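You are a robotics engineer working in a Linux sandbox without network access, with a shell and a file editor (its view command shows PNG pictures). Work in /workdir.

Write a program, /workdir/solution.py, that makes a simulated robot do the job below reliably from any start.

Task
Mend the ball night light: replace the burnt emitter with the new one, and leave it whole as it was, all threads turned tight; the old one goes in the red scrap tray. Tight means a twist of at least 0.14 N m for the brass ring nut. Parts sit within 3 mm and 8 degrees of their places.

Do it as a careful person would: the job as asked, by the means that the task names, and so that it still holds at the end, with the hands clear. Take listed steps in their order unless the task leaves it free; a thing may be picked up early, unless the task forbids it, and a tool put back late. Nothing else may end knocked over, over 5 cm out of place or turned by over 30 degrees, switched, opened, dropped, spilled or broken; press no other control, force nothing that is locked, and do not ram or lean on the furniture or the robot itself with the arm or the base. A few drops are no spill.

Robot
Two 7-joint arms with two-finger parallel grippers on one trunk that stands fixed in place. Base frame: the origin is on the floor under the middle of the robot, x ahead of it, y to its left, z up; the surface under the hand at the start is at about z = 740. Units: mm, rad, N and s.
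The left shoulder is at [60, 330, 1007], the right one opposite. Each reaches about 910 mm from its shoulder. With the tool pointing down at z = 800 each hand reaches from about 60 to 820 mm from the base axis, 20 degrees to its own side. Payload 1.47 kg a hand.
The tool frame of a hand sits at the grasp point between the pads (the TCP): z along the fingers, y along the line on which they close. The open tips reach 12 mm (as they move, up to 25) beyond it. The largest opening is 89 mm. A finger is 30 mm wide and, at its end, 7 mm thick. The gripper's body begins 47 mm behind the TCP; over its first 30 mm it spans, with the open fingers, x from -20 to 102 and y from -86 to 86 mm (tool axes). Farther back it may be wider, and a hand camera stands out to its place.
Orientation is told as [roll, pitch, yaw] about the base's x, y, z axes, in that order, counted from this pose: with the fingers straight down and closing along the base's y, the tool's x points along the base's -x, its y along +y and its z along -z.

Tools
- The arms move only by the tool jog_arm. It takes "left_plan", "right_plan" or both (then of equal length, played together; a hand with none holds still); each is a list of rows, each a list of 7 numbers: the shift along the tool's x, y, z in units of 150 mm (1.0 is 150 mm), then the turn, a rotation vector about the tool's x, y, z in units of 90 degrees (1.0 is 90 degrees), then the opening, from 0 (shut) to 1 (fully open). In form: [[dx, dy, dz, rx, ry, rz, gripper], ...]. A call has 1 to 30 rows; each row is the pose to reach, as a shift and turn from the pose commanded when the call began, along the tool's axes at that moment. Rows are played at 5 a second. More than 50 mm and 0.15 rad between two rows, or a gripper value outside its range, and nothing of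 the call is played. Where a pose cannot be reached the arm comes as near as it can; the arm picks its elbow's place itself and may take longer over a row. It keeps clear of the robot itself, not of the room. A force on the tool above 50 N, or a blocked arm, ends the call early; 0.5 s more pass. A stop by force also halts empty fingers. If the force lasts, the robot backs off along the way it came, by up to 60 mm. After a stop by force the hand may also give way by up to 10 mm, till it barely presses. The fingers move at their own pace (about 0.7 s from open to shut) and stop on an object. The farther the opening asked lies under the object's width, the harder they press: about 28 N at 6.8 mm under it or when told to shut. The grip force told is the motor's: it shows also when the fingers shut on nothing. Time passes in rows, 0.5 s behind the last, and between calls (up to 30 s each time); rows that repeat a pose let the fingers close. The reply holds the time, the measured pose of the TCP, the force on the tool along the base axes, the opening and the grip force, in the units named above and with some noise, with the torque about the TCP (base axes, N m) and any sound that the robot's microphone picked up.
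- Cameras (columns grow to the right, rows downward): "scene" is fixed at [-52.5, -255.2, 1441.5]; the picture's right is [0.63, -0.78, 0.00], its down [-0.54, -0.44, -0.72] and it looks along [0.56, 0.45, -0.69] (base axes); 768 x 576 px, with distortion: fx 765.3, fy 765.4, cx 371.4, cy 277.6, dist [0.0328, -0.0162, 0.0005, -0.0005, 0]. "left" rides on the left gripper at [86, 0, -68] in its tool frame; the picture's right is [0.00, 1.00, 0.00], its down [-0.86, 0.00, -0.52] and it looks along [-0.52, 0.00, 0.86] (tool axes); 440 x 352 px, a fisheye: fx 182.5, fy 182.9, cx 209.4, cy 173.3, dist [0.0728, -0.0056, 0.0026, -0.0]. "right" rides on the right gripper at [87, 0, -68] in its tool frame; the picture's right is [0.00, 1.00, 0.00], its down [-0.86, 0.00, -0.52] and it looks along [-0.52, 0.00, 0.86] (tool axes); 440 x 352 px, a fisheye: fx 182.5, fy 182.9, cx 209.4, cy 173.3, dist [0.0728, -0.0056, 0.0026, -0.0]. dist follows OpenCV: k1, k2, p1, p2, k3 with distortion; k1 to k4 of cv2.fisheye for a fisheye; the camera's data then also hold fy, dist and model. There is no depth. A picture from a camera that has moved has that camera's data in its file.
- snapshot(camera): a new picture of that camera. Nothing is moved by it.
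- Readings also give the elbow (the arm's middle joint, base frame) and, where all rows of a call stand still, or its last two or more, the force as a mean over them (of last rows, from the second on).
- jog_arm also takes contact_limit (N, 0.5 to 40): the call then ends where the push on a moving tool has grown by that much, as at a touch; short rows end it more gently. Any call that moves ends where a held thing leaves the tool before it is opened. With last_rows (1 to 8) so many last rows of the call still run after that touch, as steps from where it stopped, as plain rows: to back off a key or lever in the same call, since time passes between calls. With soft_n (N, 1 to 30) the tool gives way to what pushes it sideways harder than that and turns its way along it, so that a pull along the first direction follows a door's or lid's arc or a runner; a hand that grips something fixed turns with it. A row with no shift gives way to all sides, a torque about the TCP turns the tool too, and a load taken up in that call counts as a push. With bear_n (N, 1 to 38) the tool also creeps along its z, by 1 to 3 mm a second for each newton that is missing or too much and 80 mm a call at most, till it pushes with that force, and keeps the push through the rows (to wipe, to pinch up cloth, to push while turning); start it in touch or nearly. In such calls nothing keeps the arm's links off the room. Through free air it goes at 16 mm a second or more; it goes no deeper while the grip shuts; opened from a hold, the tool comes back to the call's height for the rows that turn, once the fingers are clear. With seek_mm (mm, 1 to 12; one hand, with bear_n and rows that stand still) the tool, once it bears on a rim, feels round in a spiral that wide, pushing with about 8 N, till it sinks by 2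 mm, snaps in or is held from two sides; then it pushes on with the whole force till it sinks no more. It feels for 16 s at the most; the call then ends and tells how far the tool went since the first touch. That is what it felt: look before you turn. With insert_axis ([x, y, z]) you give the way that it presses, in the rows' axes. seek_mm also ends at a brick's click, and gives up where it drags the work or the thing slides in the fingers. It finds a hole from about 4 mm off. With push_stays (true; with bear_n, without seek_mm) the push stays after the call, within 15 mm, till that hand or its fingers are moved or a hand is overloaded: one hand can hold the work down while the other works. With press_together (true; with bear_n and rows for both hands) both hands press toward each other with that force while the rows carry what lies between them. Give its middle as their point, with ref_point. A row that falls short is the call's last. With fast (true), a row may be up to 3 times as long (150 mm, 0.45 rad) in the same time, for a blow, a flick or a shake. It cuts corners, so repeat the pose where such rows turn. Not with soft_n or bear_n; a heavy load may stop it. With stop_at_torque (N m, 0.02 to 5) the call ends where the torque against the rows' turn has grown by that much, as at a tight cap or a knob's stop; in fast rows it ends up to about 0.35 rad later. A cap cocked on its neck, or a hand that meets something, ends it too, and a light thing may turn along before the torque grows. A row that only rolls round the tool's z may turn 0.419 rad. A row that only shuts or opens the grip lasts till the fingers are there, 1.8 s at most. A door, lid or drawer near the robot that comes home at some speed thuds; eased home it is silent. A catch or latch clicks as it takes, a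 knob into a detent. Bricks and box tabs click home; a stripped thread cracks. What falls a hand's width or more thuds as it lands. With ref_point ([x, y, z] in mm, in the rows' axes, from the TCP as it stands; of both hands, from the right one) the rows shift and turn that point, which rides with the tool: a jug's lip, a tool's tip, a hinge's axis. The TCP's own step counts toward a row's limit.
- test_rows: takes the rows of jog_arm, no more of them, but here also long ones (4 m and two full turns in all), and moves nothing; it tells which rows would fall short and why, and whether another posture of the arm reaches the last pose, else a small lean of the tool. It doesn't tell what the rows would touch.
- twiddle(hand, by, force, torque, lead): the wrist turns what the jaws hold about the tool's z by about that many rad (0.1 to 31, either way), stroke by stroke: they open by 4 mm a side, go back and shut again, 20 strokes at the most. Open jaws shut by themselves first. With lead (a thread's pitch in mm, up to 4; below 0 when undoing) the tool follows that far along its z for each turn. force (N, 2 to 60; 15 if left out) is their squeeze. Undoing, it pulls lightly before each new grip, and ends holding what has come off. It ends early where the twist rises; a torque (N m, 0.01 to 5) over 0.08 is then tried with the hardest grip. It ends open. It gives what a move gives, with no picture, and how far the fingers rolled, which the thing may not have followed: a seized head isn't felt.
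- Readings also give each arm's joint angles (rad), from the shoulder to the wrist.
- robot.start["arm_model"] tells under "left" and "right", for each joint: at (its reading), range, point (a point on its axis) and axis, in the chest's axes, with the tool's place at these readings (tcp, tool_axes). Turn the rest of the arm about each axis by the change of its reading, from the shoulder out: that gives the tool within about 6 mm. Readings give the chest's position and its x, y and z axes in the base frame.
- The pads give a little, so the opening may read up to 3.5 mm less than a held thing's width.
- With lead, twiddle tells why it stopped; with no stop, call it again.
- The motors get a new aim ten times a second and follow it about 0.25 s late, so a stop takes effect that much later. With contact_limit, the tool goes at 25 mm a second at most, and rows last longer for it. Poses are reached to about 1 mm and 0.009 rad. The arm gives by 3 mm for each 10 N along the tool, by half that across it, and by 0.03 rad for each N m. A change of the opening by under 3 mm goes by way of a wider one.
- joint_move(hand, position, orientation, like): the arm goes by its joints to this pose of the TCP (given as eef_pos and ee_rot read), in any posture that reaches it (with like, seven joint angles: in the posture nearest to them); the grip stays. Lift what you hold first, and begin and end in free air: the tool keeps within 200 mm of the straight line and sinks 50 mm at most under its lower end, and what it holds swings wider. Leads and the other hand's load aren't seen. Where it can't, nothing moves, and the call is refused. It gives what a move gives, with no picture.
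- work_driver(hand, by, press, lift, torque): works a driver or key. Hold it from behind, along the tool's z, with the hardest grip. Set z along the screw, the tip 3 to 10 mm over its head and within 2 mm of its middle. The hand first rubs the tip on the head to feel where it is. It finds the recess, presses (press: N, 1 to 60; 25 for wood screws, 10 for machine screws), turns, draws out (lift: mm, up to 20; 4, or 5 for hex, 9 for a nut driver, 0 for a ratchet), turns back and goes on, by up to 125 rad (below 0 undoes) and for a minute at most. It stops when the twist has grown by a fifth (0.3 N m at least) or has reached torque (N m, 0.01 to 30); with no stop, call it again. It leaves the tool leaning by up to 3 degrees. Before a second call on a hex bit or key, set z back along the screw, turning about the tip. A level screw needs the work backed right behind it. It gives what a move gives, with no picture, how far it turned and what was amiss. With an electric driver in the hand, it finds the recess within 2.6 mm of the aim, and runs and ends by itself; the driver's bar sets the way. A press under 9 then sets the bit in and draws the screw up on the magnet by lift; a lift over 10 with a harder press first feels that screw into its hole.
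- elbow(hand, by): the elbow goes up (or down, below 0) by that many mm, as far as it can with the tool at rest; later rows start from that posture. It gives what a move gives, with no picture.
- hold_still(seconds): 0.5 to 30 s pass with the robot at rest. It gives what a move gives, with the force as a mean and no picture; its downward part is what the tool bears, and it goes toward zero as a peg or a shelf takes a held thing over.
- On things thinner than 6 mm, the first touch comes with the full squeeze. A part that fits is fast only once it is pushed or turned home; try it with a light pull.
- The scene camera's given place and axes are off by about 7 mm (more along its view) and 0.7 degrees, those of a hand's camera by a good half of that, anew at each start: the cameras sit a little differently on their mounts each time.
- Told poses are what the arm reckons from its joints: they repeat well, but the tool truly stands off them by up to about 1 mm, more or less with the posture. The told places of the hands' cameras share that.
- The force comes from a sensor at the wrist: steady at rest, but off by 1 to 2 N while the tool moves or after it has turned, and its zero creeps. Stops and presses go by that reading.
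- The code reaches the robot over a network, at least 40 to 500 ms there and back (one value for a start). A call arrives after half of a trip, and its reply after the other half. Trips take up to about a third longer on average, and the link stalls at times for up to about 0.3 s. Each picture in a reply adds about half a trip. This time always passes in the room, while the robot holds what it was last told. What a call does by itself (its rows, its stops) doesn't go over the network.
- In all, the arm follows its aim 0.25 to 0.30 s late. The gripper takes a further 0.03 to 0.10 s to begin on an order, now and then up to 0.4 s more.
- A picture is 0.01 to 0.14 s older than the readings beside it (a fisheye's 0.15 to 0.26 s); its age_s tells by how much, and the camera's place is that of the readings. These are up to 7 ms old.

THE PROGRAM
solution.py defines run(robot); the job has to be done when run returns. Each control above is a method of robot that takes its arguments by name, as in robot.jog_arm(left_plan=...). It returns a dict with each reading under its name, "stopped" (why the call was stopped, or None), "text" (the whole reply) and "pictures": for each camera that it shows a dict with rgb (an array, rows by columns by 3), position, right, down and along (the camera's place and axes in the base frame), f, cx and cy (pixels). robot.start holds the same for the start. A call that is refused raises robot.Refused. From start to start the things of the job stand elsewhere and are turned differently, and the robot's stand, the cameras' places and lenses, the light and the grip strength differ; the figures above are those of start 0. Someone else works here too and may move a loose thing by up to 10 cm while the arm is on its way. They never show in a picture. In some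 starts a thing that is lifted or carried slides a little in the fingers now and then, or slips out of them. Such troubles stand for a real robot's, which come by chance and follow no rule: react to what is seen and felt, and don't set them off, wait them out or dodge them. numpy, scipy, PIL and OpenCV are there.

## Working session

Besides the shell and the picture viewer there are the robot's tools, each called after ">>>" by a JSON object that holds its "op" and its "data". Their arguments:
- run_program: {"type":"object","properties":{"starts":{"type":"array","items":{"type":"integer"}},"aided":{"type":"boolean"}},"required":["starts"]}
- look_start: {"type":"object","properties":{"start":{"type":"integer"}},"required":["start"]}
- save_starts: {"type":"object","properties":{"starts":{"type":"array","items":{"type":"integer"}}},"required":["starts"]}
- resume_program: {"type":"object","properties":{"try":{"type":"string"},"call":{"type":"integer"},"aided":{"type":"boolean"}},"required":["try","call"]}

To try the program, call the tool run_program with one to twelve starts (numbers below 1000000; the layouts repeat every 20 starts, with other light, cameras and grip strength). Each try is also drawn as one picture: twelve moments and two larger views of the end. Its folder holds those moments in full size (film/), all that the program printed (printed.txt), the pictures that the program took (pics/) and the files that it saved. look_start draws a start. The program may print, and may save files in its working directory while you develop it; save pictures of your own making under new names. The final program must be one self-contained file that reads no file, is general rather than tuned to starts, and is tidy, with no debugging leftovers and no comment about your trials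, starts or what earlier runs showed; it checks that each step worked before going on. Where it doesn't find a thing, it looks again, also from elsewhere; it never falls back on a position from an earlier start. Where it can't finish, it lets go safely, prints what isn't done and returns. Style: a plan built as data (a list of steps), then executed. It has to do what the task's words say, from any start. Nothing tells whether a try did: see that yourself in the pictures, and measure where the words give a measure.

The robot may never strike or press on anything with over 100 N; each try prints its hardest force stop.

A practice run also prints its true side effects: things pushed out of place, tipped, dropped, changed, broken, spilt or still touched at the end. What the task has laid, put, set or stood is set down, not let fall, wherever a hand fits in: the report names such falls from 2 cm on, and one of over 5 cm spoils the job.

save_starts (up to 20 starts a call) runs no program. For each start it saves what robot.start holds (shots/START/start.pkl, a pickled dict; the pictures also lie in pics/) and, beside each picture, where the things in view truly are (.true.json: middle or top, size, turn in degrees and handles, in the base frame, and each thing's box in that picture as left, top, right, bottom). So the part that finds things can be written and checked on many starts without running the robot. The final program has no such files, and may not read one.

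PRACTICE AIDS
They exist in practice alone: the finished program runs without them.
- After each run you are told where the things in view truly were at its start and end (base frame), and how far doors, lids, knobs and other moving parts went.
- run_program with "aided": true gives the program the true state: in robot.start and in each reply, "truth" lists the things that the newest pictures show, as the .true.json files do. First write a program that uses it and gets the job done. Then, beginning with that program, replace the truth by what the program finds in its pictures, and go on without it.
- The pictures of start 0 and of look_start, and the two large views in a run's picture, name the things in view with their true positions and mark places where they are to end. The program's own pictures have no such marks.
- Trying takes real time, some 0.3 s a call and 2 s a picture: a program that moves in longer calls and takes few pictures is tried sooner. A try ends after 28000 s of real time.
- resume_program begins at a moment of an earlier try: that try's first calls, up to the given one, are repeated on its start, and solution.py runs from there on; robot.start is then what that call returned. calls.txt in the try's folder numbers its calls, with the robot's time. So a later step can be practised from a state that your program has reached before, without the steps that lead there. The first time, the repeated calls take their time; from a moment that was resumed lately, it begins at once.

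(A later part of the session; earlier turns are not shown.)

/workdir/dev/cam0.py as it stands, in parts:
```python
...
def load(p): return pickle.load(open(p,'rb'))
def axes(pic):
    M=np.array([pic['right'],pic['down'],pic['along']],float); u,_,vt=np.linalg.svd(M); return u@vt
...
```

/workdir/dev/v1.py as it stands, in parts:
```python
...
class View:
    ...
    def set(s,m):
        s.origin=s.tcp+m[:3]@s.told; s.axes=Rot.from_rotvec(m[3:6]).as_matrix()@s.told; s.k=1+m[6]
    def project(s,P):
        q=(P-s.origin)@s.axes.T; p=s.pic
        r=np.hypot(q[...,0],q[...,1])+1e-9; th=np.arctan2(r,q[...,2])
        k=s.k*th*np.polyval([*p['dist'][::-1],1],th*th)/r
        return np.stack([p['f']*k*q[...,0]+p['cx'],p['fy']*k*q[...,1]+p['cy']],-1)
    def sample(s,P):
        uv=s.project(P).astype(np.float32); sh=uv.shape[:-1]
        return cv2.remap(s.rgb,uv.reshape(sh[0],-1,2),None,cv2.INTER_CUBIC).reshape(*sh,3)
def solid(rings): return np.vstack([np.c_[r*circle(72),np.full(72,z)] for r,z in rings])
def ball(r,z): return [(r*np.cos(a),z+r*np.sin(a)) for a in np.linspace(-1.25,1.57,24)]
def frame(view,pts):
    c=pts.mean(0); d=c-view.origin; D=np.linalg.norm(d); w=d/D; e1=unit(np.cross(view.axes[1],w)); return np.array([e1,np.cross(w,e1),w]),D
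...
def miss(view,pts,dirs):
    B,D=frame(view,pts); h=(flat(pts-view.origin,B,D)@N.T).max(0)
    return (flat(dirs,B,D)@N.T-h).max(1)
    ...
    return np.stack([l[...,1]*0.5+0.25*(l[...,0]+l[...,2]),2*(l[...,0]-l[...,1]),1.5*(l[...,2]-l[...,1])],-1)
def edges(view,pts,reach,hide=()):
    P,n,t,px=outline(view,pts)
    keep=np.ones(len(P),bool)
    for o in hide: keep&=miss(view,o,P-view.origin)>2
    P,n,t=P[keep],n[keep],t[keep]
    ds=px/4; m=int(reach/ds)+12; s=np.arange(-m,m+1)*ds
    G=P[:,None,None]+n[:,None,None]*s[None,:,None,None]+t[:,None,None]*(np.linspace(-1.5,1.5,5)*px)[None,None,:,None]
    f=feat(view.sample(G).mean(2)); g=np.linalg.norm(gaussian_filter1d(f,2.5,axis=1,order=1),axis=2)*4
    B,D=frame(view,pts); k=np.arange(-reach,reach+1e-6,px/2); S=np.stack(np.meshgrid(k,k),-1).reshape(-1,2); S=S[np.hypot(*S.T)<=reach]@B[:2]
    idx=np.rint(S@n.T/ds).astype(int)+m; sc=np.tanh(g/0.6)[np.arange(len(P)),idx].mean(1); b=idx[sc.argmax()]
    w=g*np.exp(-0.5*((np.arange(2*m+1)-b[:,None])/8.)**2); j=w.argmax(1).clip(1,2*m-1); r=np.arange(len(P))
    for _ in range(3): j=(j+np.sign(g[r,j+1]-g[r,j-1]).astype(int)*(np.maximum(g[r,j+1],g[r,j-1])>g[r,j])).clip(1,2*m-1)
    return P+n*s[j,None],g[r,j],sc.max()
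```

View /tmp/a.png

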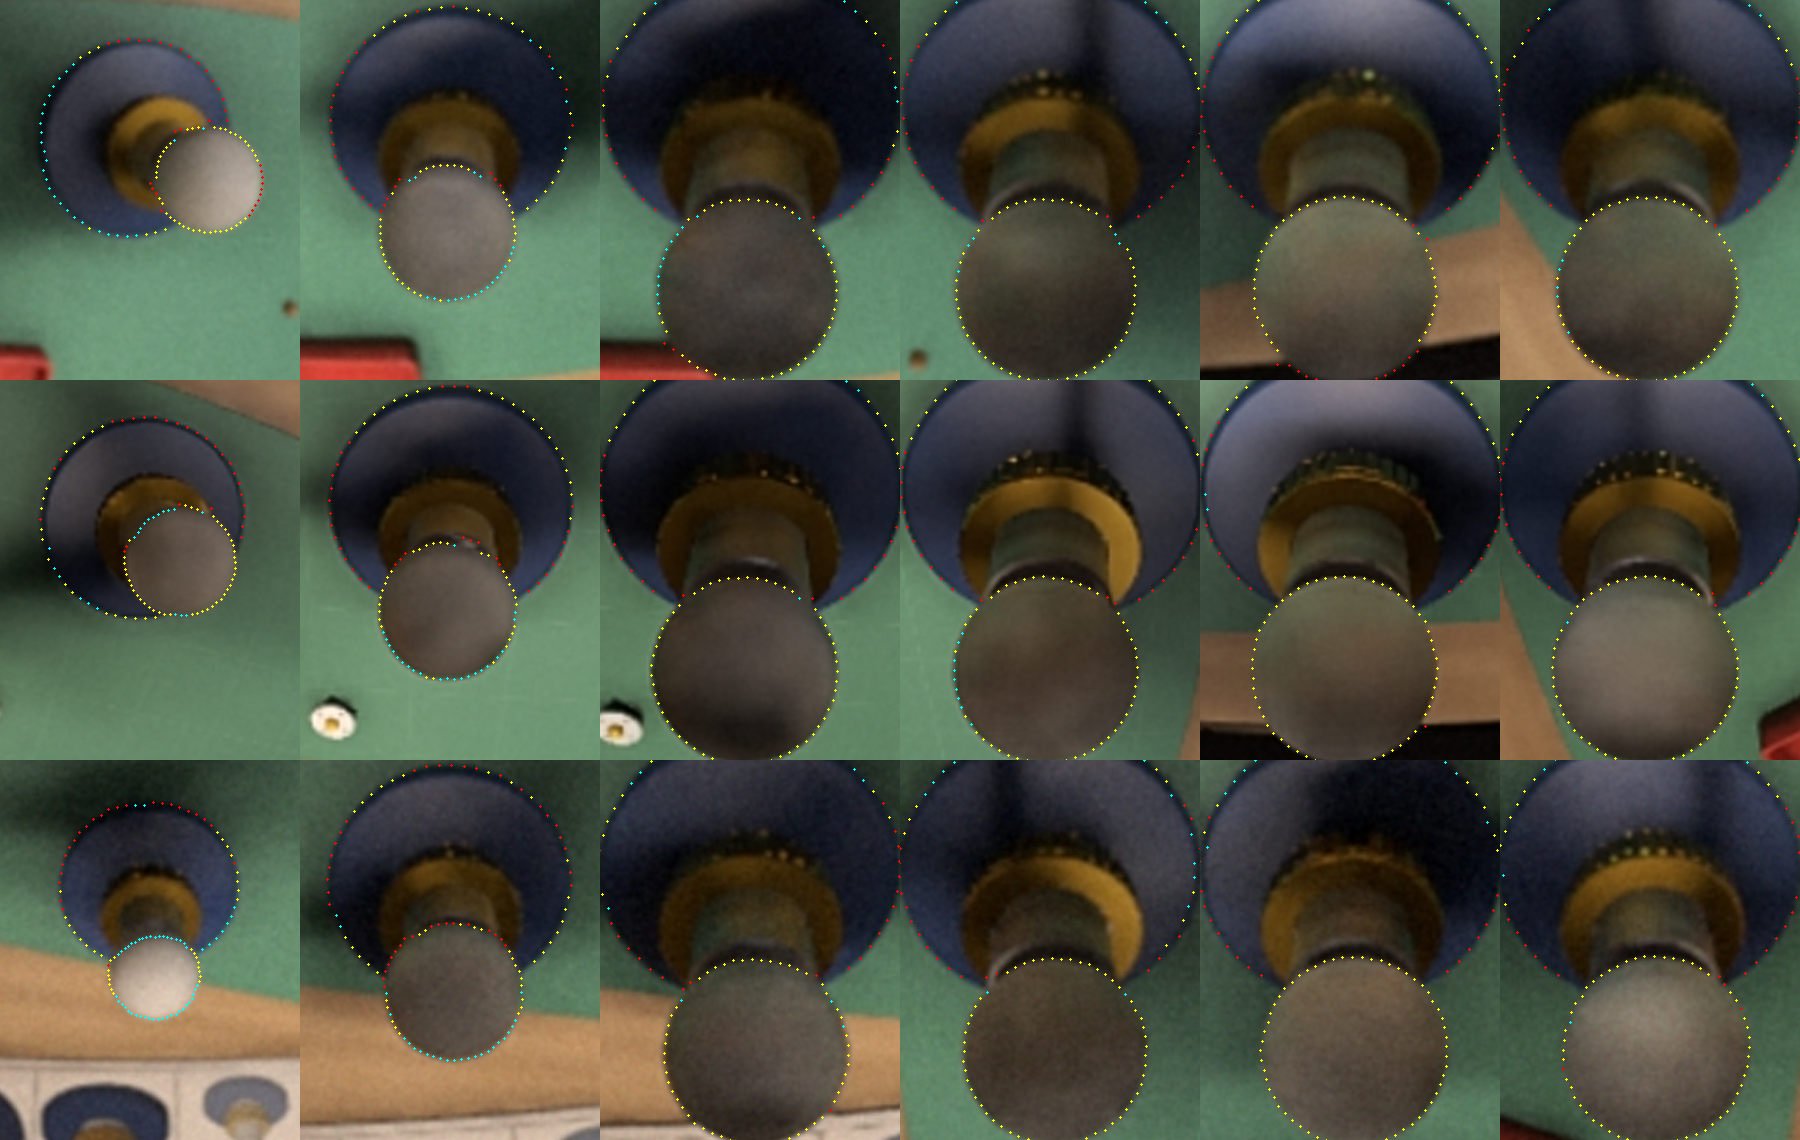

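```bash
cd /workdir && python - <<'E'
import re
s=open('dev/v1.py').read()
s=s.replace("def edges(view,pts,reach,hide=()):","def edges(view,pts,reach,hide=(),rise=None):")
s=s.replace("    B,D=frame(view,pts); k=np.arange","    if rise is not None: g=np.maximum(gaussian_filter1d(f@rise,2.5,axis=1,order=1)*4,0)\n    B,D=frame(view,pts); k=np.arange")
open('dev/v1.py','w').write(s)
E
cat > /tmp/t2.py <<'E'
import sys,glob; sys.path.insert(0,'/workdir/dev')
from v1 import *
np.set_printoptions(precision=2,suppress=True,linewidth=220)
F={21:(350,53),22:(446,211),23:(393,108),24:(425,117),28:(501,27),34:(371,16),36:(533,97)}
NUT=solid([(26,27),(26,43)]); REF=solid([(16,43),(16,66)])
M=np.array([[0,1,0],[-0.8561,0,-0.5168],[-0.5168,0,0.8561]]); m0=np.r_[M@[86.67,0,-67.8],0,0,0,0]
BALL0=solid(ball(20,0))
def models(x): return solid([(50+x[13],0),(50+x[13],x[11]-1.5),(48.5+x[13],x[11])])+np.r_[x[7:9],748], BALL0+np.r_[x[9:11],748+x[12]]
for st,f in F.items():
    V=[]
    for n in ['s0','c0','c1','c2','c3','c4','c5']:
        d=pickle.load(open(f'runs/016_start{st}/{n}.pkl','rb')); V.append(View(d['pic'],d['state']['left_eef_pos'],m0))
    x=np.r_[m0,f,f,float(sys.argv[3]),float(sys.argv[4]),0]; x0=x.copy()
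    for it,reach in enumerate([9,3,2]):
        obs=[]
        for v in V:
            v.set(x[:7]); a=np.r_[x[7:9],748]; FO,BA=models(x)
            for kind,pts,hide,rise in [(0,FO,[BA,NUT+a,REF+a],np.array([.5,0,-1.])),(1,BA,[],None)]:
                E,g,sc=edges(v,pts,reach,hide,rise); obs.append((v,kind,(E-v.origin)@v.axes.T,np.tanh(g/0.6),sc))
        def res(x,split=False):
            o=[]; m=models(x)
            for v,kind,d,w,sc in obs:
                v.set(x[:7]); pts=m[kind]
                o.append(miss(v,pts,d@v.axes)*(1 if split else w/(frame(v,pts)[1]/182)))
            if split: return o
            return np.concatenate(o+[3*(x[:7]-m0)/[3,3,4,.007,.007,.007,float(sys.argv[1])],(x[7:9]-x[9:11])/0.2,(x-x0)[11:]/float(sys.argv[2])])
        x=least_squares(res,x,loss='soft_l1',f_scale=0.5,x_scale=[1,1,1,.01,.01,.01,.01,1,1,1,1,1,1,1],diff_step=None,max_nfev=15).x
    o=res(x,True)
    print(st,'dt',x[:3]-m0[:3],'dr',np.degrees(x[3:6]),'f%',round(100*x[6],2),'foot',x[7:9]-f,'ball',x[9:11]-x[7:9],x[11:])
    print('    mad',np.array([np.median(abs(r)) for r in o]))
E
time python /tmp/t2.py 0.00001 10 15 85;  python /tmp/t2.py 0.05 10 15 85
```

```text
21 dt [ 2.96 -5.07  2.18] dr [ 0.17  0.37 -0.18] f% -0.0 foot [-0.15 -0.18] ball [0.2  0.05] [10.54 81.14 -0.35]
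    mad [0.38 0.3  0.28 0.21 0.3  0.17 0.29 0.16 0.23 0.31 0.23 0.16 0.22 0.31]
22 dt [-0.34 -6.3   0.75] dr [ 0.03  0.38 -0.14] f% 0.0 foot [0.45 0.01] ball [ 0.08 -0.15] [11.78 82.04 -0.35]
    mad [0.41 0.33 0.3  0.22 0.23 0.16 0.24 0.16 0.24 0.16 0.08 0.17 0.23 0.33]
23 dt [ 3.7  -1.45  2.  ] dr [ 0.19  0.15 -0.02] f% -0.0 foot [-0.49  0.14] ball [ 0.11 -0.08] [13.3  83.51 -0.36]
    mad [0.39 0.27 0.05 0.22 0.2  0.15 0.24 0.16 0.23 0.18 0.23 0.01 0.21 0.16]
24 dt [-0.56 -1.4   3.76] dr [-0.2  -0.19 -0.46] f% -0.0 foot [-0.21 -0.44] ball [-0.02  0.01] [13.4  83.57 -0.32]
    mad [0.41 0.3  0.28 0.19 0.2  0.15 0.19 0.16 0.23 0.15 0.12 0.02 0.21 0.16]
28 dt [-3.73 -3.55  3.7 ] dr [ 0.06 -0.09  0.13] f% -0.0 foot [0.05 0.38] ball [ 0.13 -0.03] [11.01 81.82 -0.34]
    mad [0.39 0.34 0.29 0.23 0.27 0.16 0.3  0.16 0.25 0.15 0.25 0.16 0.28 0.17]
34 dt [-0.93 -3.99  9.57] dr [ 0.46 -0.53  0.19] f% 0.0 foot [0.37 0.97] ball [ 0.01 -0.13] [11.35 81.27 -0.5 ]
    mad [0.37 0.29 0.3  0.21 0.23 0.16 0.22 0.16 0.25 0.16 0.21 0.13 0.22 0.15]
36 dt [-3.62 -0.45  7.03] dr [-0.85 -0.89  0.24] f% 0.0 foot [-0.93 -0.69] ball [ 0.22 -0.03] [ 9.72 80.96 -0.02]
    mad [0.42 0.59 0.29 0.43 0.19 0.16 0.22 0.16 0.24 0.15 0.22 0.16 0.22 0.16]
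21 dt [ 2.96 -5.07  2.18] dr [ 0.17  0.37 -0.18] f% 0.0 foot [-0.15 -0.18] ball [0.2  0.05] [10.54 81.14 -0.35]
    mad [0.38 0.3  0.28 0.21 0.3  0.17 0.29 0.16 0.23 0.31 0.23 0.16 0.22 0.31]
22 dt [-0.34 -6.3   0.75] dr [ 0.03  0.38 -0.14] f% -0.0 foot [0.45 0.01] ball [ 0.08 -0.15] [11.78 82.04 -0.35]
    mad [0.41 0.33 0.3  0.22 0.23 0.16 0.24 0.16 0.24 0.16 0.08 0.17 0.23 0.33]
23 dt [ 3.7  -1.45  2.  ] dr [ 0.19  0.15 -0.02] f% 0.0 foot [-0.49  0.14] ball [ 0.11 -0.08] [13.3  83.51 -0.36]
    mad [0.39 0.27 0.05 0.22 0.2  0.15 0.24 0.16 0.23 0.18 0.23 0.01 0.21 0.16]
24 dt [-0.56 -1.4   3.76] dr [-0.2  -0.19 -0.46] f% 0.0 foot [-0.21 -0.44] ball [-0.02  0.01] [13.4  83.57 -0.32]
    mad [0.41 0.3  0.28 0.19 0.2  0.15 0.19 0.16 0.23 0.15 0.12 0.02 0.21 0.16]
28 dt [-3.73 -3.55  3.7 ] dr [ 0.06 -0.09  0.13] f% -0.0 foot [0.05 0.38] ball [ 0.13 -0.03] [11.01 81.82 -0.33]
    mad [0.39 0.34 0.3  0.23 0.27 0.16 0.3  0.16 0.25 0.15 0.25 0.16 0.28 0.17]
34 dt [-0.92 -4.    9.58] dr [ 0.46 -0.53  0.18] f% -0.0 foot [0.37 0.97] ball [ 0.01 -0.13] [11.35 81.26 -0.5 ]
    mad [0.36 0.28 0.3  0.21 0.24 0.16 0.21 0.16 0.25 0.16 0.2  0.13 0.21 0.15]
36 dt [-3.62 -0.45  7.03] dr [-0.85 -0.89  0.24] f% 0.0 foot [-0.93 -0.69] ball [ 0.22 -0.03] [ 9.72 80.96 -0.02]
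    mad [0.42 0.59 0.29 0.43 0.19 0.16 0.22 0.16 0.24 0.15 0.22 0.16 0.22 0.16]
real	0m8.774s
user	0m16.221s
sys	0m0.077s
```

```bash
cd /workdir && python - <<'E'
s=open('dev/v1.py').read()
s=s.replace("    def sample(s,P):","""    def rays(s,uv):
        p=s.pic; q=(uv-[p['cx'],p['cy']])/[p['f'],p['fy']]/s.k; r=np.hypot(*q.T)+1e-9; th=r
        for _ in range(6): th=r/np.polyval([*p['dist'][::-1],1],th*th)
        return np.c_[q*(np.sin(th)/r)[:,None],np.cos(th)]@s.axes
    def sample(s,P):""")
open('dev/v1.py','w').write(s)
s=open('/tmp/t2.py').read()
s=s.replace("(E-v.origin)@v.axes.T","v.project(E)").replace("d@v.axes","v.rays(d)")
s=s.replace("solid([(50+x[13],0),(50+x[13],x[11]-1.5),(48.5+x[13],x[11])])+np.r_[x[7:9],748], BALL0+np.r_[x[9:11],748+x[12]]","solid([(49.7+x[13],x[12]),(49.7+x[13],x[11]-1.5),(48.2+x[13],x[11])])+np.r_[x[7:9],748], BALL0+np.r_[x[9:11],748+85]")
s=s.replace("    print('    mad'","    0 and print('    mad'")
open('/tmp/t2.py','w').write(s)
E
python /tmp/t2.py 0.05 10 15 2; echo; python /tmp/t2.py 0.0001 10 15 2; echo;  python /tmp/t2.py 0.0001 0.001 14.5 1.5
```

```text
21 dt [ 2.79 -2.79 -2.39] dr [ 0.02  0.3  -0.17] f% 0.94 foot [-0.13 -0.16] ball [0.18 0.01] [13.84  4.13 -0.03]
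22 dt [-0.57 -4.81 -2.3 ] dr [ 0.05  0.29 -0.08] f% 0.4 foot [0.45 0.01] ball [ 0.08 -0.16] [14.7   3.45 -0.08]
23 dt [ 3.68 -0.65  0.56] dr [ 0.18  0.14 -0.02] f% 0.15 foot [-0.48  0.15] ball [ 0.1  -0.08] [14.62  2.07 -0.02]
24 dt [-0.61 -0.75  2.74] dr [-0.15 -0.21 -0.43] f% -0.12 foot [-0.22 -0.44] ball [-0.01  0.01] [14.93  1.99 -0.02]
28 dt [-3.84 -1.93  0.01] dr [ 0.08 -0.12  0.17] f% 0.86 foot [0.07 0.38] ball [ 0.1  -0.04] [14.13  3.87 -0.16]
34 dt [-0.97 -1.78  5.46] dr [ 0.31 -0.55  0.17] f% 0.74 foot [0.35 0.97] ball [ 0.01 -0.14] [14.61  4.06 -0.17]
36 dt [-3.55  1.28  4.69] dr [-0.67 -0.86  0.25] f% -0.88 foot [-0.94 -0.67] ball [ 0.22 -0.02] [14.32  4.9   0.32]

21 dt [ 2.95 -3.09 -1.07] dr [ 0.18  0.37 -0.19] f% 0.0 foot [-0.13 -0.17] ball [0.18 0.04] [14.45  4.51 -0.03]
22 dt [-0.37 -4.77 -1.73] dr [ 0.04  0.37 -0.13] f% 0.0 foot [0.43 0.  ] ball [ 0.09 -0.15] [14.75  3.52 -0.04]
23 dt [ 3.68 -0.7   0.75] dr [ 0.2   0.14 -0.01] f% 0.0 foot [-0.49  0.15] ball [ 0.1  -0.08] [14.69  2.11 -0.01]
24 dt [-0.65 -0.75  2.58] dr [-0.16 -0.23 -0.42] f% -0.0 foot [-0.22 -0.44] ball [-0.01  0.01] [14.91  1.93 -0.04]
28 dt [-3.74 -1.94  0.98] dr [ 0.07 -0.09  0.13] f% 0.0 foot [0.04 0.38] ball [ 0.14 -0.04] [14.12  3.78  0.02]
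34 dt [-0.97 -2.06  6.38] dr [ 0.46 -0.55  0.2 ] f% 0.0 foot [0.35 0.97] ball [ 0.02 -0.13] [15.06  4.33 -0.15]
36 dt [-3.78  1.45  3.61] dr [-0.75 -0.95  0.32] f% -0.0 foot [-0.93 -0.68] ball [ 0.2  -0.03] [14.    4.75  0.25]

21 dt [ 3.27 -2.99 -1.42] dr [ 0.08  0.48 -0.28] f% 0.0 foot [-0.15 -0.16] ball [0.18 0.03] [14.5  1.5 -0. ]
22 dt [-0.16 -4.61 -1.98] dr [-0.08  0.44 -0.22] f% 0.0 foot [0.45 0.03] ball [ 0.06 -0.18] [14.5  1.5 -0. ]
23 dt [ 3.76 -0.59  0.73] dr [ 0.15  0.17 -0.05] f% 0.0 foot [-0.49  0.15] ball [ 0.1  -0.08] [14.5  1.5  0. ]
24 dt [-0.47 -0.52  2.61] dr [-0.27 -0.16 -0.52] f% 0.0 foot [-0.22 -0.44] ball [-0.01  0.01] [14.5  1.5  0. ]
28 dt [-3.68 -1.91  0.71] dr [ 0.02 -0.07  0.11] f% -0.0 foot [0.08 0.38] ball [ 0.09 -0.03] [14.5  1.5 -0. ]
34 dt [-0.43 -1.72  6.08] dr [ 0.24 -0.35 -0.01] f% 0.0 foot [0.35 0.99] ball [-0.01 -0.15] [14.5  1.5 -0. ]
36 dt [-3.68  1.53  3.55] dr [-0.81 -0.91  0.28] f% -0.0 foot [-0.93 -0.68] ball [ 0.2  -0.03] [14.5  1.5  0. ]
```

```bash
cd /workdir
for i in 6 7 13 14; do echo "## e$i"; cat dev/e$i.py; done; cut -c1-260 runs/007_start0/printed.txt | head -24; cut -c1-300 runs/014_start0/printed.txt | head -30
```

```text
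## e6
def run(robot):
    c=Ctx(robot); L,R=c.L,c.Rr
    f=np.array([383,83.])
    R.roll(-1.7,step=0.4); R.move([*f,797],ori(-np.pi/2))
    for k in range(3):
        r=c.call('twiddle',hand='right',by=-12,force=15,lead=-1.0); R.say('tw'); print({k:v for k,v in r.items() if not k.startswith(('left','right_','chest','truth','text'))})
        R.snap('t%d'%k); c.truth('nut','refl','foot')
        if R.w<53: break
    c.snap('scene','d6')
## e7
def run(robot):
    c=Ctx(robot); L,R=c.L,c.Rr
    f=np.array([382.4,83.1])
    R.g=45/89
    R.shift([0,0,50],step=5); R.snap('n0')
    R.move([380,190,860],ori(0))
    R.move([380,190,768],ori(0))
    R.move([380,190,755],ori(0),step=1.5,contact_limit=3); R.snap('n1'); c.truth('nut')
    R.grip(65); R.shift([0,0,40]); R.snap('n2'); c.truth('nut'); R.shift([0,0,60])
    R.move([*f,860],ori(0),mm=50); R.snap('r0')
    R.move([*f,812],ori(0),step=10); R.move([*f,812],ori(0)); R.snap('r1')
    R.grip(36); R.grip(27); 
    for i in range(3): R.jog([[0,0,-1/150,0,0,0,R.g]]*2)
    R.shift([0,0,45],step=5); R.snap('r2'); c.truth('')
    R.move([380,265,860],ori(0))
    R.move([380,265,784],ori(0))
    R.move([380,265,770],ori(0),step=1.5,contact_limit=3); R.snap('r3'); c.truth('refl')
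    R.grip(55); R.shift([0,0,80]); 
    R.move([*f,860],ori(0),mm=50);R.snap('k0')
    R.move([*f,815],ori(0),mm=89);R.snap('k1')
    R.move([f[0]+40,f[1],800],ori(0),mm=89);R.snap('k2')
    R.move([f[0]-40,f[1],785],ori(0),mm=89);R.snap('k3')
    R.move([*f,860],ori(0),mm=50)
    c.snap('scene','d6')
## e13
def run(robot):
    c=Ctx(robot); L,R=c.L,c.Rr
    f=np.array([382.9,83.7])
    def still(n=8,**kw): R.jog([[0,0,0,0,0,0,R.g]]*n,tag='still',**kw)
    for k in range(3):
        r=c.call('twiddle',hand='right',by=[6.28,20,10][k],force=15,lead=1.5,torque=0.22); R.say('tw'); print(r['stopped'])
        R.snap('t%d'%k); c.truth('nut','foot')
        if r['stopped']: break
## e14
def run(robot):
    c=Ctx(robot); L,R=c.L,c.Rr
    f=np.array([382.9,83.7])
    R.say=lambda tag='': print(tag,np.round(np.degrees(c.last['right_ee_rot'][2]),1),c.last['right_ft_force'],c.last['right_wrist_torque'][2],c.last['right_grip_width'],(c.last['stopped'] or '')[:50], c.last['text'].count('heard') or '')
    def turn(a,n=3,h=3,**kw): R.jog([[0,0,0,0,0,a*min(i,n)/n/(np.pi/2),R.g] for i in range(1,n+h+1)],tag='turn',**kw)
    R.move([*f,800.5],ori(-2.53)); R.grip(56); R.grip(45)
    for i in range(6): turn(0.025)
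    R.snap('a'); c.truth('nut','foot')
    for i in range(14): turn(-0.08)
    R.snap('a'); c.truth('nut','foot')
    for i in range(14): turn(0.07)
    R.snap('a'); c.truth('nut','foot')
1 roll r t 110.8 [382.4, 83.3, 797.6] [-0.003, 0.0, -1.295] F [0.3, -1.0, -1.1] T [0.16, 0.05, 0.0] w 61.9 g 0.0 j7 -0.97 
2 move r t 111.9 [383.3, 82.5, 796.9] [-0.007, 0.0, -1.574] F [0.4, -1.0, -0.8] T [0.13, 0.09, 0.02] w 61.9 g 0.1 j7 -0.733 
3 tw r t 160.5 [382.7, 83.7, 804.2] [-0.011, 0.007, 1.007] F [-0.1, 0.8, -1.3] T [-0.1, -0.01, -0.01] w 52.0 g 27.3 j7 -2.894 ['fingers rolled: -12.008', 'strokes: 5', 'stopped: it has come off its thread and is still held']
{'stopped': 'it has come off its thread and is still held', 'clock': 160.5, 'fingers rolled': -12.008, 'strokes': 5, 'pictures': {}}
   TRUE night light foot [382.0, 83.0, 770.0] [100.0, 100.0, 44.0] yaw -40.0 tilt 0 [748.0, 792.0]
   TRUE silver reflector [382.0, 83.0, 803.0] [39.0, 39.0, 38.0] yaw -40.0 tilt 0 [784.0, 822.0]
   TRUE brass ring nut [383.0, 83.0, 793.0] [52.0, 52.0, 16.0] yaw 120.0 tilt 1 [785.0, 802.0]
1 tw r t 481.7 [382.5, 84.1, 804.3] [-0.001, -0.004, 3.138] F [1.6, -0.8, -1.0] T [0.12, 0.25, 0.01] w 65.6 g 0.1 j7 0.457 ['fingers rolled: 6.283', 'strokes: 3']
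None
   TRUE night light foot [383.0, 84.0, 770.0] [100.0, 100.0, 44.0] yaw -41.0 tilt 0 [748.0, 792.0]
   TRUE brass ring nut [383.0, 84.0, 786.0] [52.0, 52.0, 16.0] yaw 62.0 tilt 0 [778.0, 794.0]
3 tw r t 539.9 [382.2, 83.6, 803.4] [-0.003, 0.0, -2.53] F [1.4, -0.8, -0.8] T [0.14, 0.2, 0.0] w 66.0 g 0.1 j7 -0.26 ['fingers rolled: 12.339', 'strokes: 7', 'stopped: the twist at the wrist rose to the torque asked for']
the twist at the wrist rose to the torque asked for
   TRUE night light foot [383.0, 84.0, 770.0] [100.0, 100.0, 44.0] yaw -52.0 tilt 0 [748.0, 792.0]
   TRUE brass ring nut [383.0, 84.0, 783.0] [52.0, 52.0, 16.0] yaw 49.0 tilt 0 [775.0, 791.0]
```

```bash
mkdir -p /workdir/src && cd /workdir && cat > src/a_head.py <<'E'
"""Mend the ball night light: take it apart, change the emitter, and put it together again.

The left arm does the work and finds everything with its own camera. Lengths are in mm, in the
base frame; the place of a part is the middle of its underside.
"""
from dataclasses import dataclass

import cv2
import numpy as np
from scipy.ndimage import gaussian_filter1d
from scipy.optimize import least_squares
from scipy.spatial.transform import Rotation

TABLE = 740.0
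BOARD = TABLE + 8
UP = np.array([0.0, 0.0, 1.0])
QUARTER = np.pi / 2


class Trouble(Exception):
    """A step has not worked."""


def unit(v):
    return v / np.linalg.norm(v, axis=-1, keepdims=True)


def toward(angle):
    return np.stack([np.cos(angle), np.sin(angle)], -1)


def circle(count):
    return toward(np.arange(count) * 2 * np.pi / count)


def wrap(angle, period=2 * np.pi):
    return (angle + period / 2) % period - period / 2


def at(place, z):
    """The place (or places) at another height."""
    xy = np.asarray(place, float)[..., :2]
    return np.concatenate([xy, np.full_like(xy[..., :1], z)], -1)


def apart(a, b):
    """Distance on the level."""
    return np.linalg.norm(np.asarray(a)[..., :2] - np.asarray(b)[..., :2], axis=-1)


@dataclass(frozen=True)
class Part:
    name: str
    rings: tuple        # its outline, as (radius, height) pairs
    height: float
    seat: float         # height of its underside over the board when it is on the lamp
    width: float = 0    # where the fingers take it
    hold: float = 0     # height of the TCP over its underside when it is held

    @property
    def radius(self):
        return max(radius for radius, _ in self.rings)

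    def points(self, place):
        return np.vstack([at(radius * circle(72), z) for radius, z in self.rings]) + place


SPHERE = tuple((20 * np.cos(a), 19 + 20 * np.sin(a)) for a in np.linspace(-1.25, QUARTER, 24))
FOOT = Part("foot", ((49.7, 3), (49.7, 13), (48.2, 14.5)), 44, 0)
BURNT = Part("burnt emitter", ((12, 8), (12, 10)), 15, 38, 24, 28.5)
NEW = Part("new emitter", ((12, 8), (12, 10)), 15, 38, 24, 28.5)
LENS = Part("lens", ((11, 0), (11, 9), (6, 12)), 12, 48, 22, 27.5)
REFLECTOR = Part("reflector", ((19.5, 0), (19.5, 2), (16, 30)), 38, 36, 32, 30)
NUT = Part("ring nut", ((26, 0), (26, 16)), 16, 27, 52, 25)
BALL = Part("ball", SPHERE, 39, 66, 40, 27)


E
cat > src/c_arm.py <<'E'
# ---------------------------------------------------------------------------- moving

FINGERS_DOWN = np.diag([-1.0, 1.0, -1.0])
WIDE_OPEN = 89.0


def tip_reach(opening):
    """How far the fingertips stand beyond the TCP."""
    return np.interp(opening, [24, 40, 60, 75, WIDE_OPEN], [25.2, 24.2, 21.1, 17.2, 12])


def tool_axes(yaw, lean=(0, 0)):
    """The tool's axes, turned about the vertical and then leaned by a level rotation vector."""
    turn = Rotation.from_rotvec([*lean, 0]) * Rotation.from_rotvec(yaw * UP)
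    return turn.as_matrix() @ FINGERS_DOWN


class Arm:
    """One arm. It keeps track of the pose last commanded, since rows are counted from there."""

    def __init__(self, robot, name):
        self.robot, self.name, self.reply = robot, name, robot.start
        self.side = 1 if name == "left" else -1
        self.model = robot.start["arm_model"][name]
        self.chest = np.array(robot.start["chest position"])
        self.shoulder = self.chest + self.model["point"][0]
        self.opening = self.width
        self.adopt_reading()

    def read(self, what):
        return np.array(self.reply[f"{self.name}_{what}"], float)

    @property
    def position(self):
        return self.read("eef_pos")

    @property
    def width(self):
        return float(self.read("grip_width"))

    def call(self, control, **arguments):
        """Run a control and tell why it stopped early, if it did."""
        self.reply = getattr(self.robot, control)(**arguments)
        return self.reply["stopped"]

    def bearing(self, place):
        return np.arctan2(place[1] - self.shoulder[1], place[0] - self.shoulder[0])

    def yaw_at(self, place, wind):
        """The yaw over a place at which the wrist is wound so far from its lower stop."""
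        return self.bearing(place) + self.side * wind

    @property
    def wind(self):
        return self.read("joint angles")[6] + np.pi

    def adopt_reading(self):
        """Take the measured pose for the commanded one, after the robot has steered by itself."""
        turn = Rotation.from_euler("xyz", self.read("ee_rot"))
        about = self.yaw_at(self.position, self.wind)
        self.aim = self.position
        self.lean = unit(np.cross(UP, turn.apply(UP)) + 1e-12)[:2] * np.arccos(min(turn.apply(UP)[2], 1))
        self.yaw = about + wrap((Rotation.from_rotvec([*-self.lean, 0]) * turn).as_rotvec()[2] - about)

    def jog(self, to=None, yaw=None, lean=None, opening=None, step=45.0, turn=0.4, rest=0, **guards):
        """Go straight to a pose in rows of at most that step and turn; tell why it stopped early."""
        self.opening = self.opening if opening is None else min(opening, WIDE_OPEN)
        start = np.r_[self.aim, self.yaw, self.lean]
        goal = np.r_[self.aim if to is None else to, self.yaw if yaw is None else yaw,
                     self.lean if lean is None else lean]
        way = goal - start
        if np.delete(way, 3).any():
            turn = min(turn, 0.14)
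        need = max(np.linalg.norm(way[:3]) / step, (abs(way[3]) + np.linalg.norm(way[4:])) / turn, 1)
        poses = [*np.linspace(start, goal, int(np.ceil(need)) + 1)[1:], *[goal] * rest]
        for first in range(0, len(poses), 30):
            batch, axes = poses[first:first + 30], tool_axes(self.yaw, self.lean)
            rows = [np.r_[(pose[:3] - self.aim) @ axes / 150,
                          Rotation.from_matrix(axes.T @ tool_axes(pose[3], pose[4:])).as_rotvec() / QUARTER,
                          self.opening / WIDE_OPEN].tolist() for pose in batch]
            stopped = self.call("jog_arm", **{f"{self.name}_plan": rows}, **guards)
            self.aim, self.yaw, self.lean = batch[-1][:3].copy(), batch[-1][3], batch[-1][4:]
            if stopped or "bear_n" in guards:
                self.adopt_reading()
                return stopped
        return None

    def move(self, to=None, yaw=None, **how):
        """A move through free air."""
        stopped = self.jog(to, yaw, **how)
        if stopped:
            raise Trouble(f"the {self.name} arm was stopped: {stopped}")
        commanded = np.r_[self.aim, self.yaw, self.lean]
        self.adopt_reading()
        if np.linalg.norm(self.aim - commanded[:3]) > 5:
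            raise Trouble(f"the {self.name} arm does not reach {np.round(commanded[:3])}")
        # The joints stick a little, so a reading only nudges what is known of the command.
        pose = 0.75 * commanded + 0.25 * np.r_[self.aim, self.yaw, self.lean]
        self.aim, self.yaw, self.lean = pose[:3], pose[3], pose[4:]

    def raise_forearm(self, angle):
        """Lift the hand by the elbow joint alone, so that the upper arm stays where it is."""
        joints = np.array(self.model["at"]) - angle * np.eye(7)[3]
        turn = Rotation.from_rotvec(-angle * np.array(self.model["axis"][3]))
        elbow = np.array(self.model["point"][3])
        position = self.chest + elbow + turn.apply(self.model["tcp"] - elbow)
        level = Rotation.from_euler("xyz", self.robot.start[f"{self.name}_ee_rot"])
        self.call("joint_move", hand=self.name, position=position.tolist(),
                  orientation=(turn * level).as_euler("xyz").tolist(), like=joints.tolist())
        self.adopt_reading()


E
cat > src/y_log.py <<'E'


import json, traceback, time
class Spy:
    """dev only: logs every call"""
    def __init__(s, robot):
        s.r = robot; s.start = robot.start; s.Refused = robot.Refused; s.k = 0; s.T = {}; s.last = robot.start
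        s.f = open('log.txt', 'w'); s.j = open('snaps.jsonl', 'w'); s.upd(robot.start); s.tag = ''; s.extra = {}
    def say(s, *a): print(*a, file=s.f, flush=True)
    def upd(s, r):
        t = r.get('truth') or []
        if isinstance(t, dict): t = t.get('things', [])
        s.seen = {}
        for x in t:
            if 'centre' in x:
                n = x['name'].split()[-1] if 'emitter' not in x['name'] else x['name'].split()[0]
                v = [*x['centre'], x['yaw'], x['tilt'], x['foot_top_z'][0]]
                if s.T.get(n) != v and s.k: s.say('      T', n, *[int(q) for q in v])
                s.T[n] = v; s.seen[n] = v
    def __getattr__(s, f):
        def call(**kw):
            import sys
            fr = sys._getframe(1); st = []
            while fr and len(st) < 7 and fr.f_code.co_name != 'run': st.append(fr.f_code.co_name); fr = fr.f_back
            st = '/'.join(x for x in st[::-1] if x not in ('call', 'jog', 'execute', 'attempt'))
            try: r = getattr(s.r, f)(**kw)
            except Exception as e: s.k += 1; s.say(s.k, f, 'REFUSED', e); raise
            s.k += 1
            if f == 'snapshot':
                s.say(s.k, 'snap', s.tag, st); s.upd(r); n = kw['camera']
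                print(json.dumps({'k': s.k, 'cam': n, 'tag': s.tag or st, 'tcp': list(s.last.get(n + '_eef_pos', [])), 'rot': list(s.last.get(n + '_ee_rot', [])), 'w': s.last.get(n + '_grip_width'), 'T': s.T, 'seen': list(s.seen), **s.extra}), file=s.j, flush=True); s.tag = ''
            elif f != 'test_rows':
                n = kw.get('hand') or ('left' if 'left_plan' in kw else 'right'); s.last = r
                ex = [l[:110] for l in r['text'].split('\n') if l and not l.startswith(('left', 'right', 'chest', 'clock'))]
                o = {k: (round(v, 2) if isinstance(v, float) else v) for k, v in kw.items() if 'plan' not in k and k not in ('hand', 'position', 'orientation', 'like')}
                c = lambda v: ','.join('%g' % x for x in v)
                s.say(s.k, st, '' if f == 'jog_arm' else f, n[0], 't%g' % r['clock'], c(r[n + '_eef_pos']), 'r', c(r[n + '_ee_rot']), 'F', c(r[n + '_ft_force']), 'Tz', r[n + '_wrist_torque'][2], 'w', r[n + '_grip_width'], 'g', r[n + '_grasp_force'], 'j7 %.1f' % r[n + '_joint angles'][6], o or '', ex or '')
            else: s.say(s.k, 'test', r['text'][:200])
            return r
        return call


E
cat > dev/e30.py <<'E'
KEY = {FOOT: 'foot', BURNT: 'burnt', NEW: 'new', LENS: 'lens', REFLECTOR: 'reflector', NUT: 'nut', BALL: 'ball'}
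def run(robot):
    S = Spy(robot)
    try: go(S)
    except Exception: S.say(traceback.format_exc()); print(traceback.format_exc()[-200:]); S.snapshot(camera='left'); S.snapshot(camera='scene')
def go(S):
    L, R = Arm(S, 'left'), Arm(S, 'right'); T = S.T
    def snap(tag): S.tag = tag; S.snapshot(camera='left')
    def mv(p, z, wind=None, yaw=None, **kw): L.move(at(p, z), L.yaw_at(p, wind) if wind is not None else yaw, lean=(0, 0), **kw)
    def xy(p): return np.array(T[KEY[p]][:2], float)
    def over(p, z, wind, off, tag):
        y = L.yaw_at(p, wind); mv(p + off * toward(y), z, yaw=y, opening=89, rest=1); snap(tag)
    R.raise_forearm(0.8); S.say('elbow', S.start['right_elbow'], R.read('elbow'))
    b = np.array(T['board'][:2]); f = xy(FOOT)
    mv(b + [-60, -130], 980, 1.0, rest=1); snap('s0')
    mv(b + [-30, 90], 980, 0.8, rest=1); snap('s1'); f = xy(FOOT)
    over(f, 900, 0.9, 60, 'c0'); f = xy(FOOT)
    for i, w in enumerate([1.0, 3.0, 5.0]): mv(f, 875, w, rest=1); snap('c%d' % (i + 1))
    mv(f, 875, 1.3)
    a = np.radians(T['board'][3] + 90); ex, ey = toward(a), toward(a + QUARTER)
    G = np.array([b + i * ex + j * ey for i in range(-80, 81, 10) for j in range(-240, 241, 10)])
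    taken = []
    def spot():
        ok = (apart(G, xy(FOOT)) > 118) & (apart(G, xy(NEW)) > 80) & (apart(G, T['tray'][:2]) > 110) & (apart(G, b + 47 * ex + 171 * ey) > 50) & (apart(G, L.shoulder) > 300) & (apart(G, L.shoulder) < 650)
        for q in taken: ok &= apart(G, q) > 75
        q = G[ok][apart(G[ok], f).argmin()]; taken.append(q); return q
    def top(): return max([792] + [T[KEY[p]][5] + p.height for p in KEY if KEY[p] in T and p is not held[0]])
    held = [None]
    def pick(p, on, wind=1.3, yaw=None):
        n = KEY[p] + ('_lamp' if on else '_board')
        L.move(at(L.aim, max(L.aim[2], top() + 35))); q = xy(FOOT if on else p)
        mv(q, top() + 35, wind, yaw, opening=p.width + 20, rest=1); snap(n + '_hover')
        if KEY[p] not in S.seen: S.snapshot(camera='scene')
        q2 = xy(FOOT if on else p)
        if apart(q, q2) > 3: S.say('MOVED'); mv(q2, top() + 35, wind, yaw, rest=1); snap(n + '_hover')
        z = BOARD + p.seat if on else max(740, T[KEY[p]][5])
        mv(q2, z + p.hold, step=15, rest=1); L.jog(opening=p.width - 6); snap(n + '_grip'); held[0] = p
    def lift(p):
        L.move(L.aim + 10 * UP, step=3); L.move(at(L.aim, top() + 8 + p.hold), step=15, rest=1); snap(KEY[p] + '_lift')
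    def put(p, q, z, wind=1.3, yaw=None):
        mv(q, L.aim[2], wind, yaw, rest=1); snap(KEY[p] + '_carry')
        mv(q, z + p.hold + 12, step=10, rest=1); snap(KEY[p] + '_low')
        L.jog(at(L.aim, z + p.hold - 4), step=1.5, contact_limit=2)
    def release(p):
        L.jog(opening=p.width + 18); snap(KEY[p] + '_rel'); held[0] = None; L.move(at(L.aim, top() + 35), lean=(0, 0), step=20, rest=1); snap(KEY[p] + '_left')
    for p in (BALL, NUT, REFLECTOR, LENS, BURNT):
        pick(p, True, 3.8 if p is NUT else 1.3)
        if p is NUT:
            for k in range(3):
                st = L.call('twiddle', hand='left', by=-25, force=15, lead=-1.6, torque=0.6); L.adopt_reading(); snap('undone')
                if st and 'come off' in st: break
        lift(p)
        if p is BURNT: put(p, np.array(T['tray'][:2]), 752)
        else: put(p, spot(), BOARD)
        release(p)
    f = xy(FOOT)
    mv(f, 830, 1.3, opening=89)
    for i, (w, off) in enumerate([(1.0, 35), (1.0, 80), (2.6, 80), (2.6, 35), (4.2, 60)]): over(f, 808, w, off, 'post%d' % i)
    for i, (w, off) in enumerate([(4.2, 70), (2.6, 80), (1.0, 80), (1.0, 45)]): over(xy(NEW), 808, w, off, 'new%d' % i)
    pick(NEW, False, 1.7); y0 = L.yaw; ey = np.radians(T['new'][3]); lift(NEW)
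    y = y0 + np.radians(T['foot'][3]) - ey; y = L.yaw_at(f, 1.7) + wrap(y - L.yaw_at(f, 1.7), QUARTER)
    put(NEW, xy(FOOT), 786, None, y); snap('new_touch')
    L.jog(rest=9, bear_n=10); snap('new_bear')
    if L.position[2] > 817: L.jog(rest=9, bear_n=10, seek_mm=3); snap('new_seek')
    release(NEW)
    for p in (LENS, REFLECTOR, NUT, BALL):
        over(xy(p), top() + 35, 1.3, 60, KEY[p] + '_over')
        pick(p, False); lift(p); put(p, xy(FOOT), BOARD + p.seat + (3 if p is NUT else 0))
        if p is NUT:
            L.jog(rest=7, bear_n=3); snap('nut_bear'); L.call('twiddle', hand='left', by=16.5, force=15, lead=1.6); L.adopt_reading(); L.opening = L.width; snap('nut_tw')
            for k in range(3):
                mv(xy(FOOT), 800, 1.0, rest=1); L.jog(opening=46, rest=3)
                if L.jog(yaw=L.yaw + 3.5, turn=0.06, stop_at_torque=0.1): break
            for k in range(8):
                L.jog(yaw=L.yaw + 0.06, rest=2)
                if abs(L.read('wrist_torque')[2]) > 0.21: break
        if p is BALL: snap('ball_touch'); L.jog(rest=9, bear_n=7); snap('ball_bear')
        release(p)
    L.move(L.aim + 60 * UP); snap('end'); print('done')
E
cat src/a_head.py src/c_arm.py src/y_log.py dev/e30.py > solution.py; python -c "import solution"
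```

```text
(no output)
```

>>> {"op": "run_program", "data": {"starts": [21,23,28], "aided": true}}

```text
start 21: the program ran to its end; ended at 504 s after 259 calls; force stops 0; side effects: none; picture: runs/017_start21/film.png
truly, at the start (base frame, mm): night light foot middle [350.0, 53.0, 770.0], turned -104.0 degrees; silver reflector middle [350.0, 53.0, 803.0], turned -104.0 degrees; new emitter middle [352.0, -175.0, 755.0], turned 156.0 degrees; brass ring nut middle [350.0, 53.0, 783.0], turned -104.0 degrees; night light ball middle [350.0, 53.0, 834.0], turned -104.0 degrees; red scrap tray top [507.0, -18.0, 752.0], turned 89.0 degrees; green project board middle [404.0, 12.0, 748.0], turned -84.0 degrees; red scrap tray middle [507.0, -18.0, 759.0], turned 89.0 degrees; night light leaflet middle [719.0, -3.0, 873.0], turned -99.0 degrees
truly, at the end (base frame, mm): night light foot middle [352.0, 89.0, 770.0], turned -106.0 degrees; frosted lens middle [251.0, -3.0, 746.0], turned 73.0 degrees; silver reflector middle [352.0, 89.0, 803.0], turned -99.0 degrees; brass ring nut middle [352.0, 89.0, 785.0], turned 111.0 degrees; night light ball middle [352.0, 89.0, 834.0], turned -100.0 degrees; burnt emitter middle [508.0, -18.0, 759.0], turned -104.0 degrees; red scrap tray top [507.0, -19.0, 752.0], turned 89.0 degrees; green project board middle [404.0, 11.0, 748.0], turned -84.0 degrees; red scrap tray middle [507.0, -19.0, 759.0], turned 89.0 degrees; night light leaflet middle [719.0, -3.0, 873.0], turned -99.0 degrees
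done

start 23: the program ran to its end; ended at 241 s after 88 calls; force stops 1, the hardest at 50 N; side effects: night ball is still touched; picture: runs/017_start23/film.png
truly, at the start (base frame, mm): night light foot middle [393.0, 108.0, 770.0], turned -53.0 degrees; silver reflector middle [393.0, 108.0, 803.0], turned -53.0 degrees; new emitter middle [521.0, 58.0, 755.0], turned 55.0 degrees; brass ring nut middle [393.0, 108.0, 783.0], turned -53.0 degrees; night light ball middle [393.0, 108.0, 834.0], turned -53.0 degrees; red scrap tray top [480.0, -36.0, 752.0], turned 123.0 degrees; red scrap tray middle [480.0, -36.0, 759.0], turned 123.0 degrees; green project board middle [445.0, 137.0, 748.0], turned -87.0 degrees; night light leaflet middle [737.0, 33.0, 873.0], turned -82.0 degrees
truly, at the end (base frame, mm): night light foot middle [392.0, 109.0, 770.0], turned 108.0 degrees; frosted lens middle [425.0, 218.0, 754.0], turned -174.0 degrees; silver reflector middle [484.0, 238.0, 767.0], turned 139.0 degrees; new emitter middle [521.0, 58.0, 755.0], turned 55.0 degrees; brass ring nut middle [493.0, 169.0, 756.0], turned -21.0 degrees; night light ball middle [372.0, 284.0, 767.0], turned 108.0 degrees; burnt emitter middle [393.0, 110.0, 794.0], turned 108.0 degrees; red scrap tray top [480.0, -36.0, 752.0], turned 123.0 degrees; green project board middle [445.0, 137.0, 748.0], turned -87.0 degrees; red scrap tray middle [480.0, -36.0, 759.0], turned 123.0 degrees; night light leaflet middle [737.0, 33.0, 873.0], turned -82.0 degrees
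ath>.Trouble: the left arm was stopped: stopped in row 6 (left hand): the force on the tool passed its limit at 50 N (the readings are from after the stop); the commanded pose is now the measured one

start 28: the program ran to its end; ended at 254 s after 71 calls; force stops 0; side effects: night foot is still touched; night hood is still touched; picture: runs/017_start28/film.png
truly, at the start (base frame, mm): night light foot middle [501.0, 27.0, 770.0], turned -113.0 degrees; silver reflector middle [501.0, 27.0, 803.0], turned -113.0 degrees; new emitter middle [281.0, -39.0, 747.0], turned 59.0 degrees; brass ring nut middle [501.0, 27.0, 783.0], turned -113.0 degrees; night light ball middle [501.0, 27.0, 834.0], turned -113.0 degrees; red scrap tray top [401.0, -133.0, 752.0], turned -35.0 degrees; red scrap tray middle [401.0, -133.0, 759.0], turned -35.0 degrees; green project board middle [447.0, 79.0, 748.0], turned -92.0 degrees; night light leaflet middle [735.0, 99.0, 873.0], turned -79.0 degrees
truly, at the end (base frame, mm): night light foot middle [419.0, 25.0, 770.0], turned -166.0 degrees; frosted lens middle [353.0, 7.0, 754.0], turned 108.0 degrees; silver reflector middle [377.0, 10.0, 789.0], turned 162.0 degrees; new emitter middle [281.0, -39.0, 747.0], turned 59.0 degrees; brass ring nut middle [502.0, -82.0, 756.0], turned -104.0 degrees; night light ball middle [408.0, 101.0, 768.0], turned -112.0 degrees; burnt emitter middle [418.0, 24.0, 795.0], turned -165.0 degrees; red scrap tray top [401.0, -133.0, 752.0], turned -35.0 degrees; green project board middle [447.0, 79.0, 748.0], turned -92.0 degrees; red scrap tray middle [401.0, -133.0, 759.0], turned -35.0 degrees; night light leaflet middle [735.0, 99.0, 873.0], turned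 -79.0 degrees
^^^^^^^^^^^
  File "solution.py", line 173, in move
    raise Trouble(f"the {self.name} arm does not reach {np.round(commanded[:3])}")
<run_path>.Trouble: the left arm does not reach [385.  21. 790.]
```

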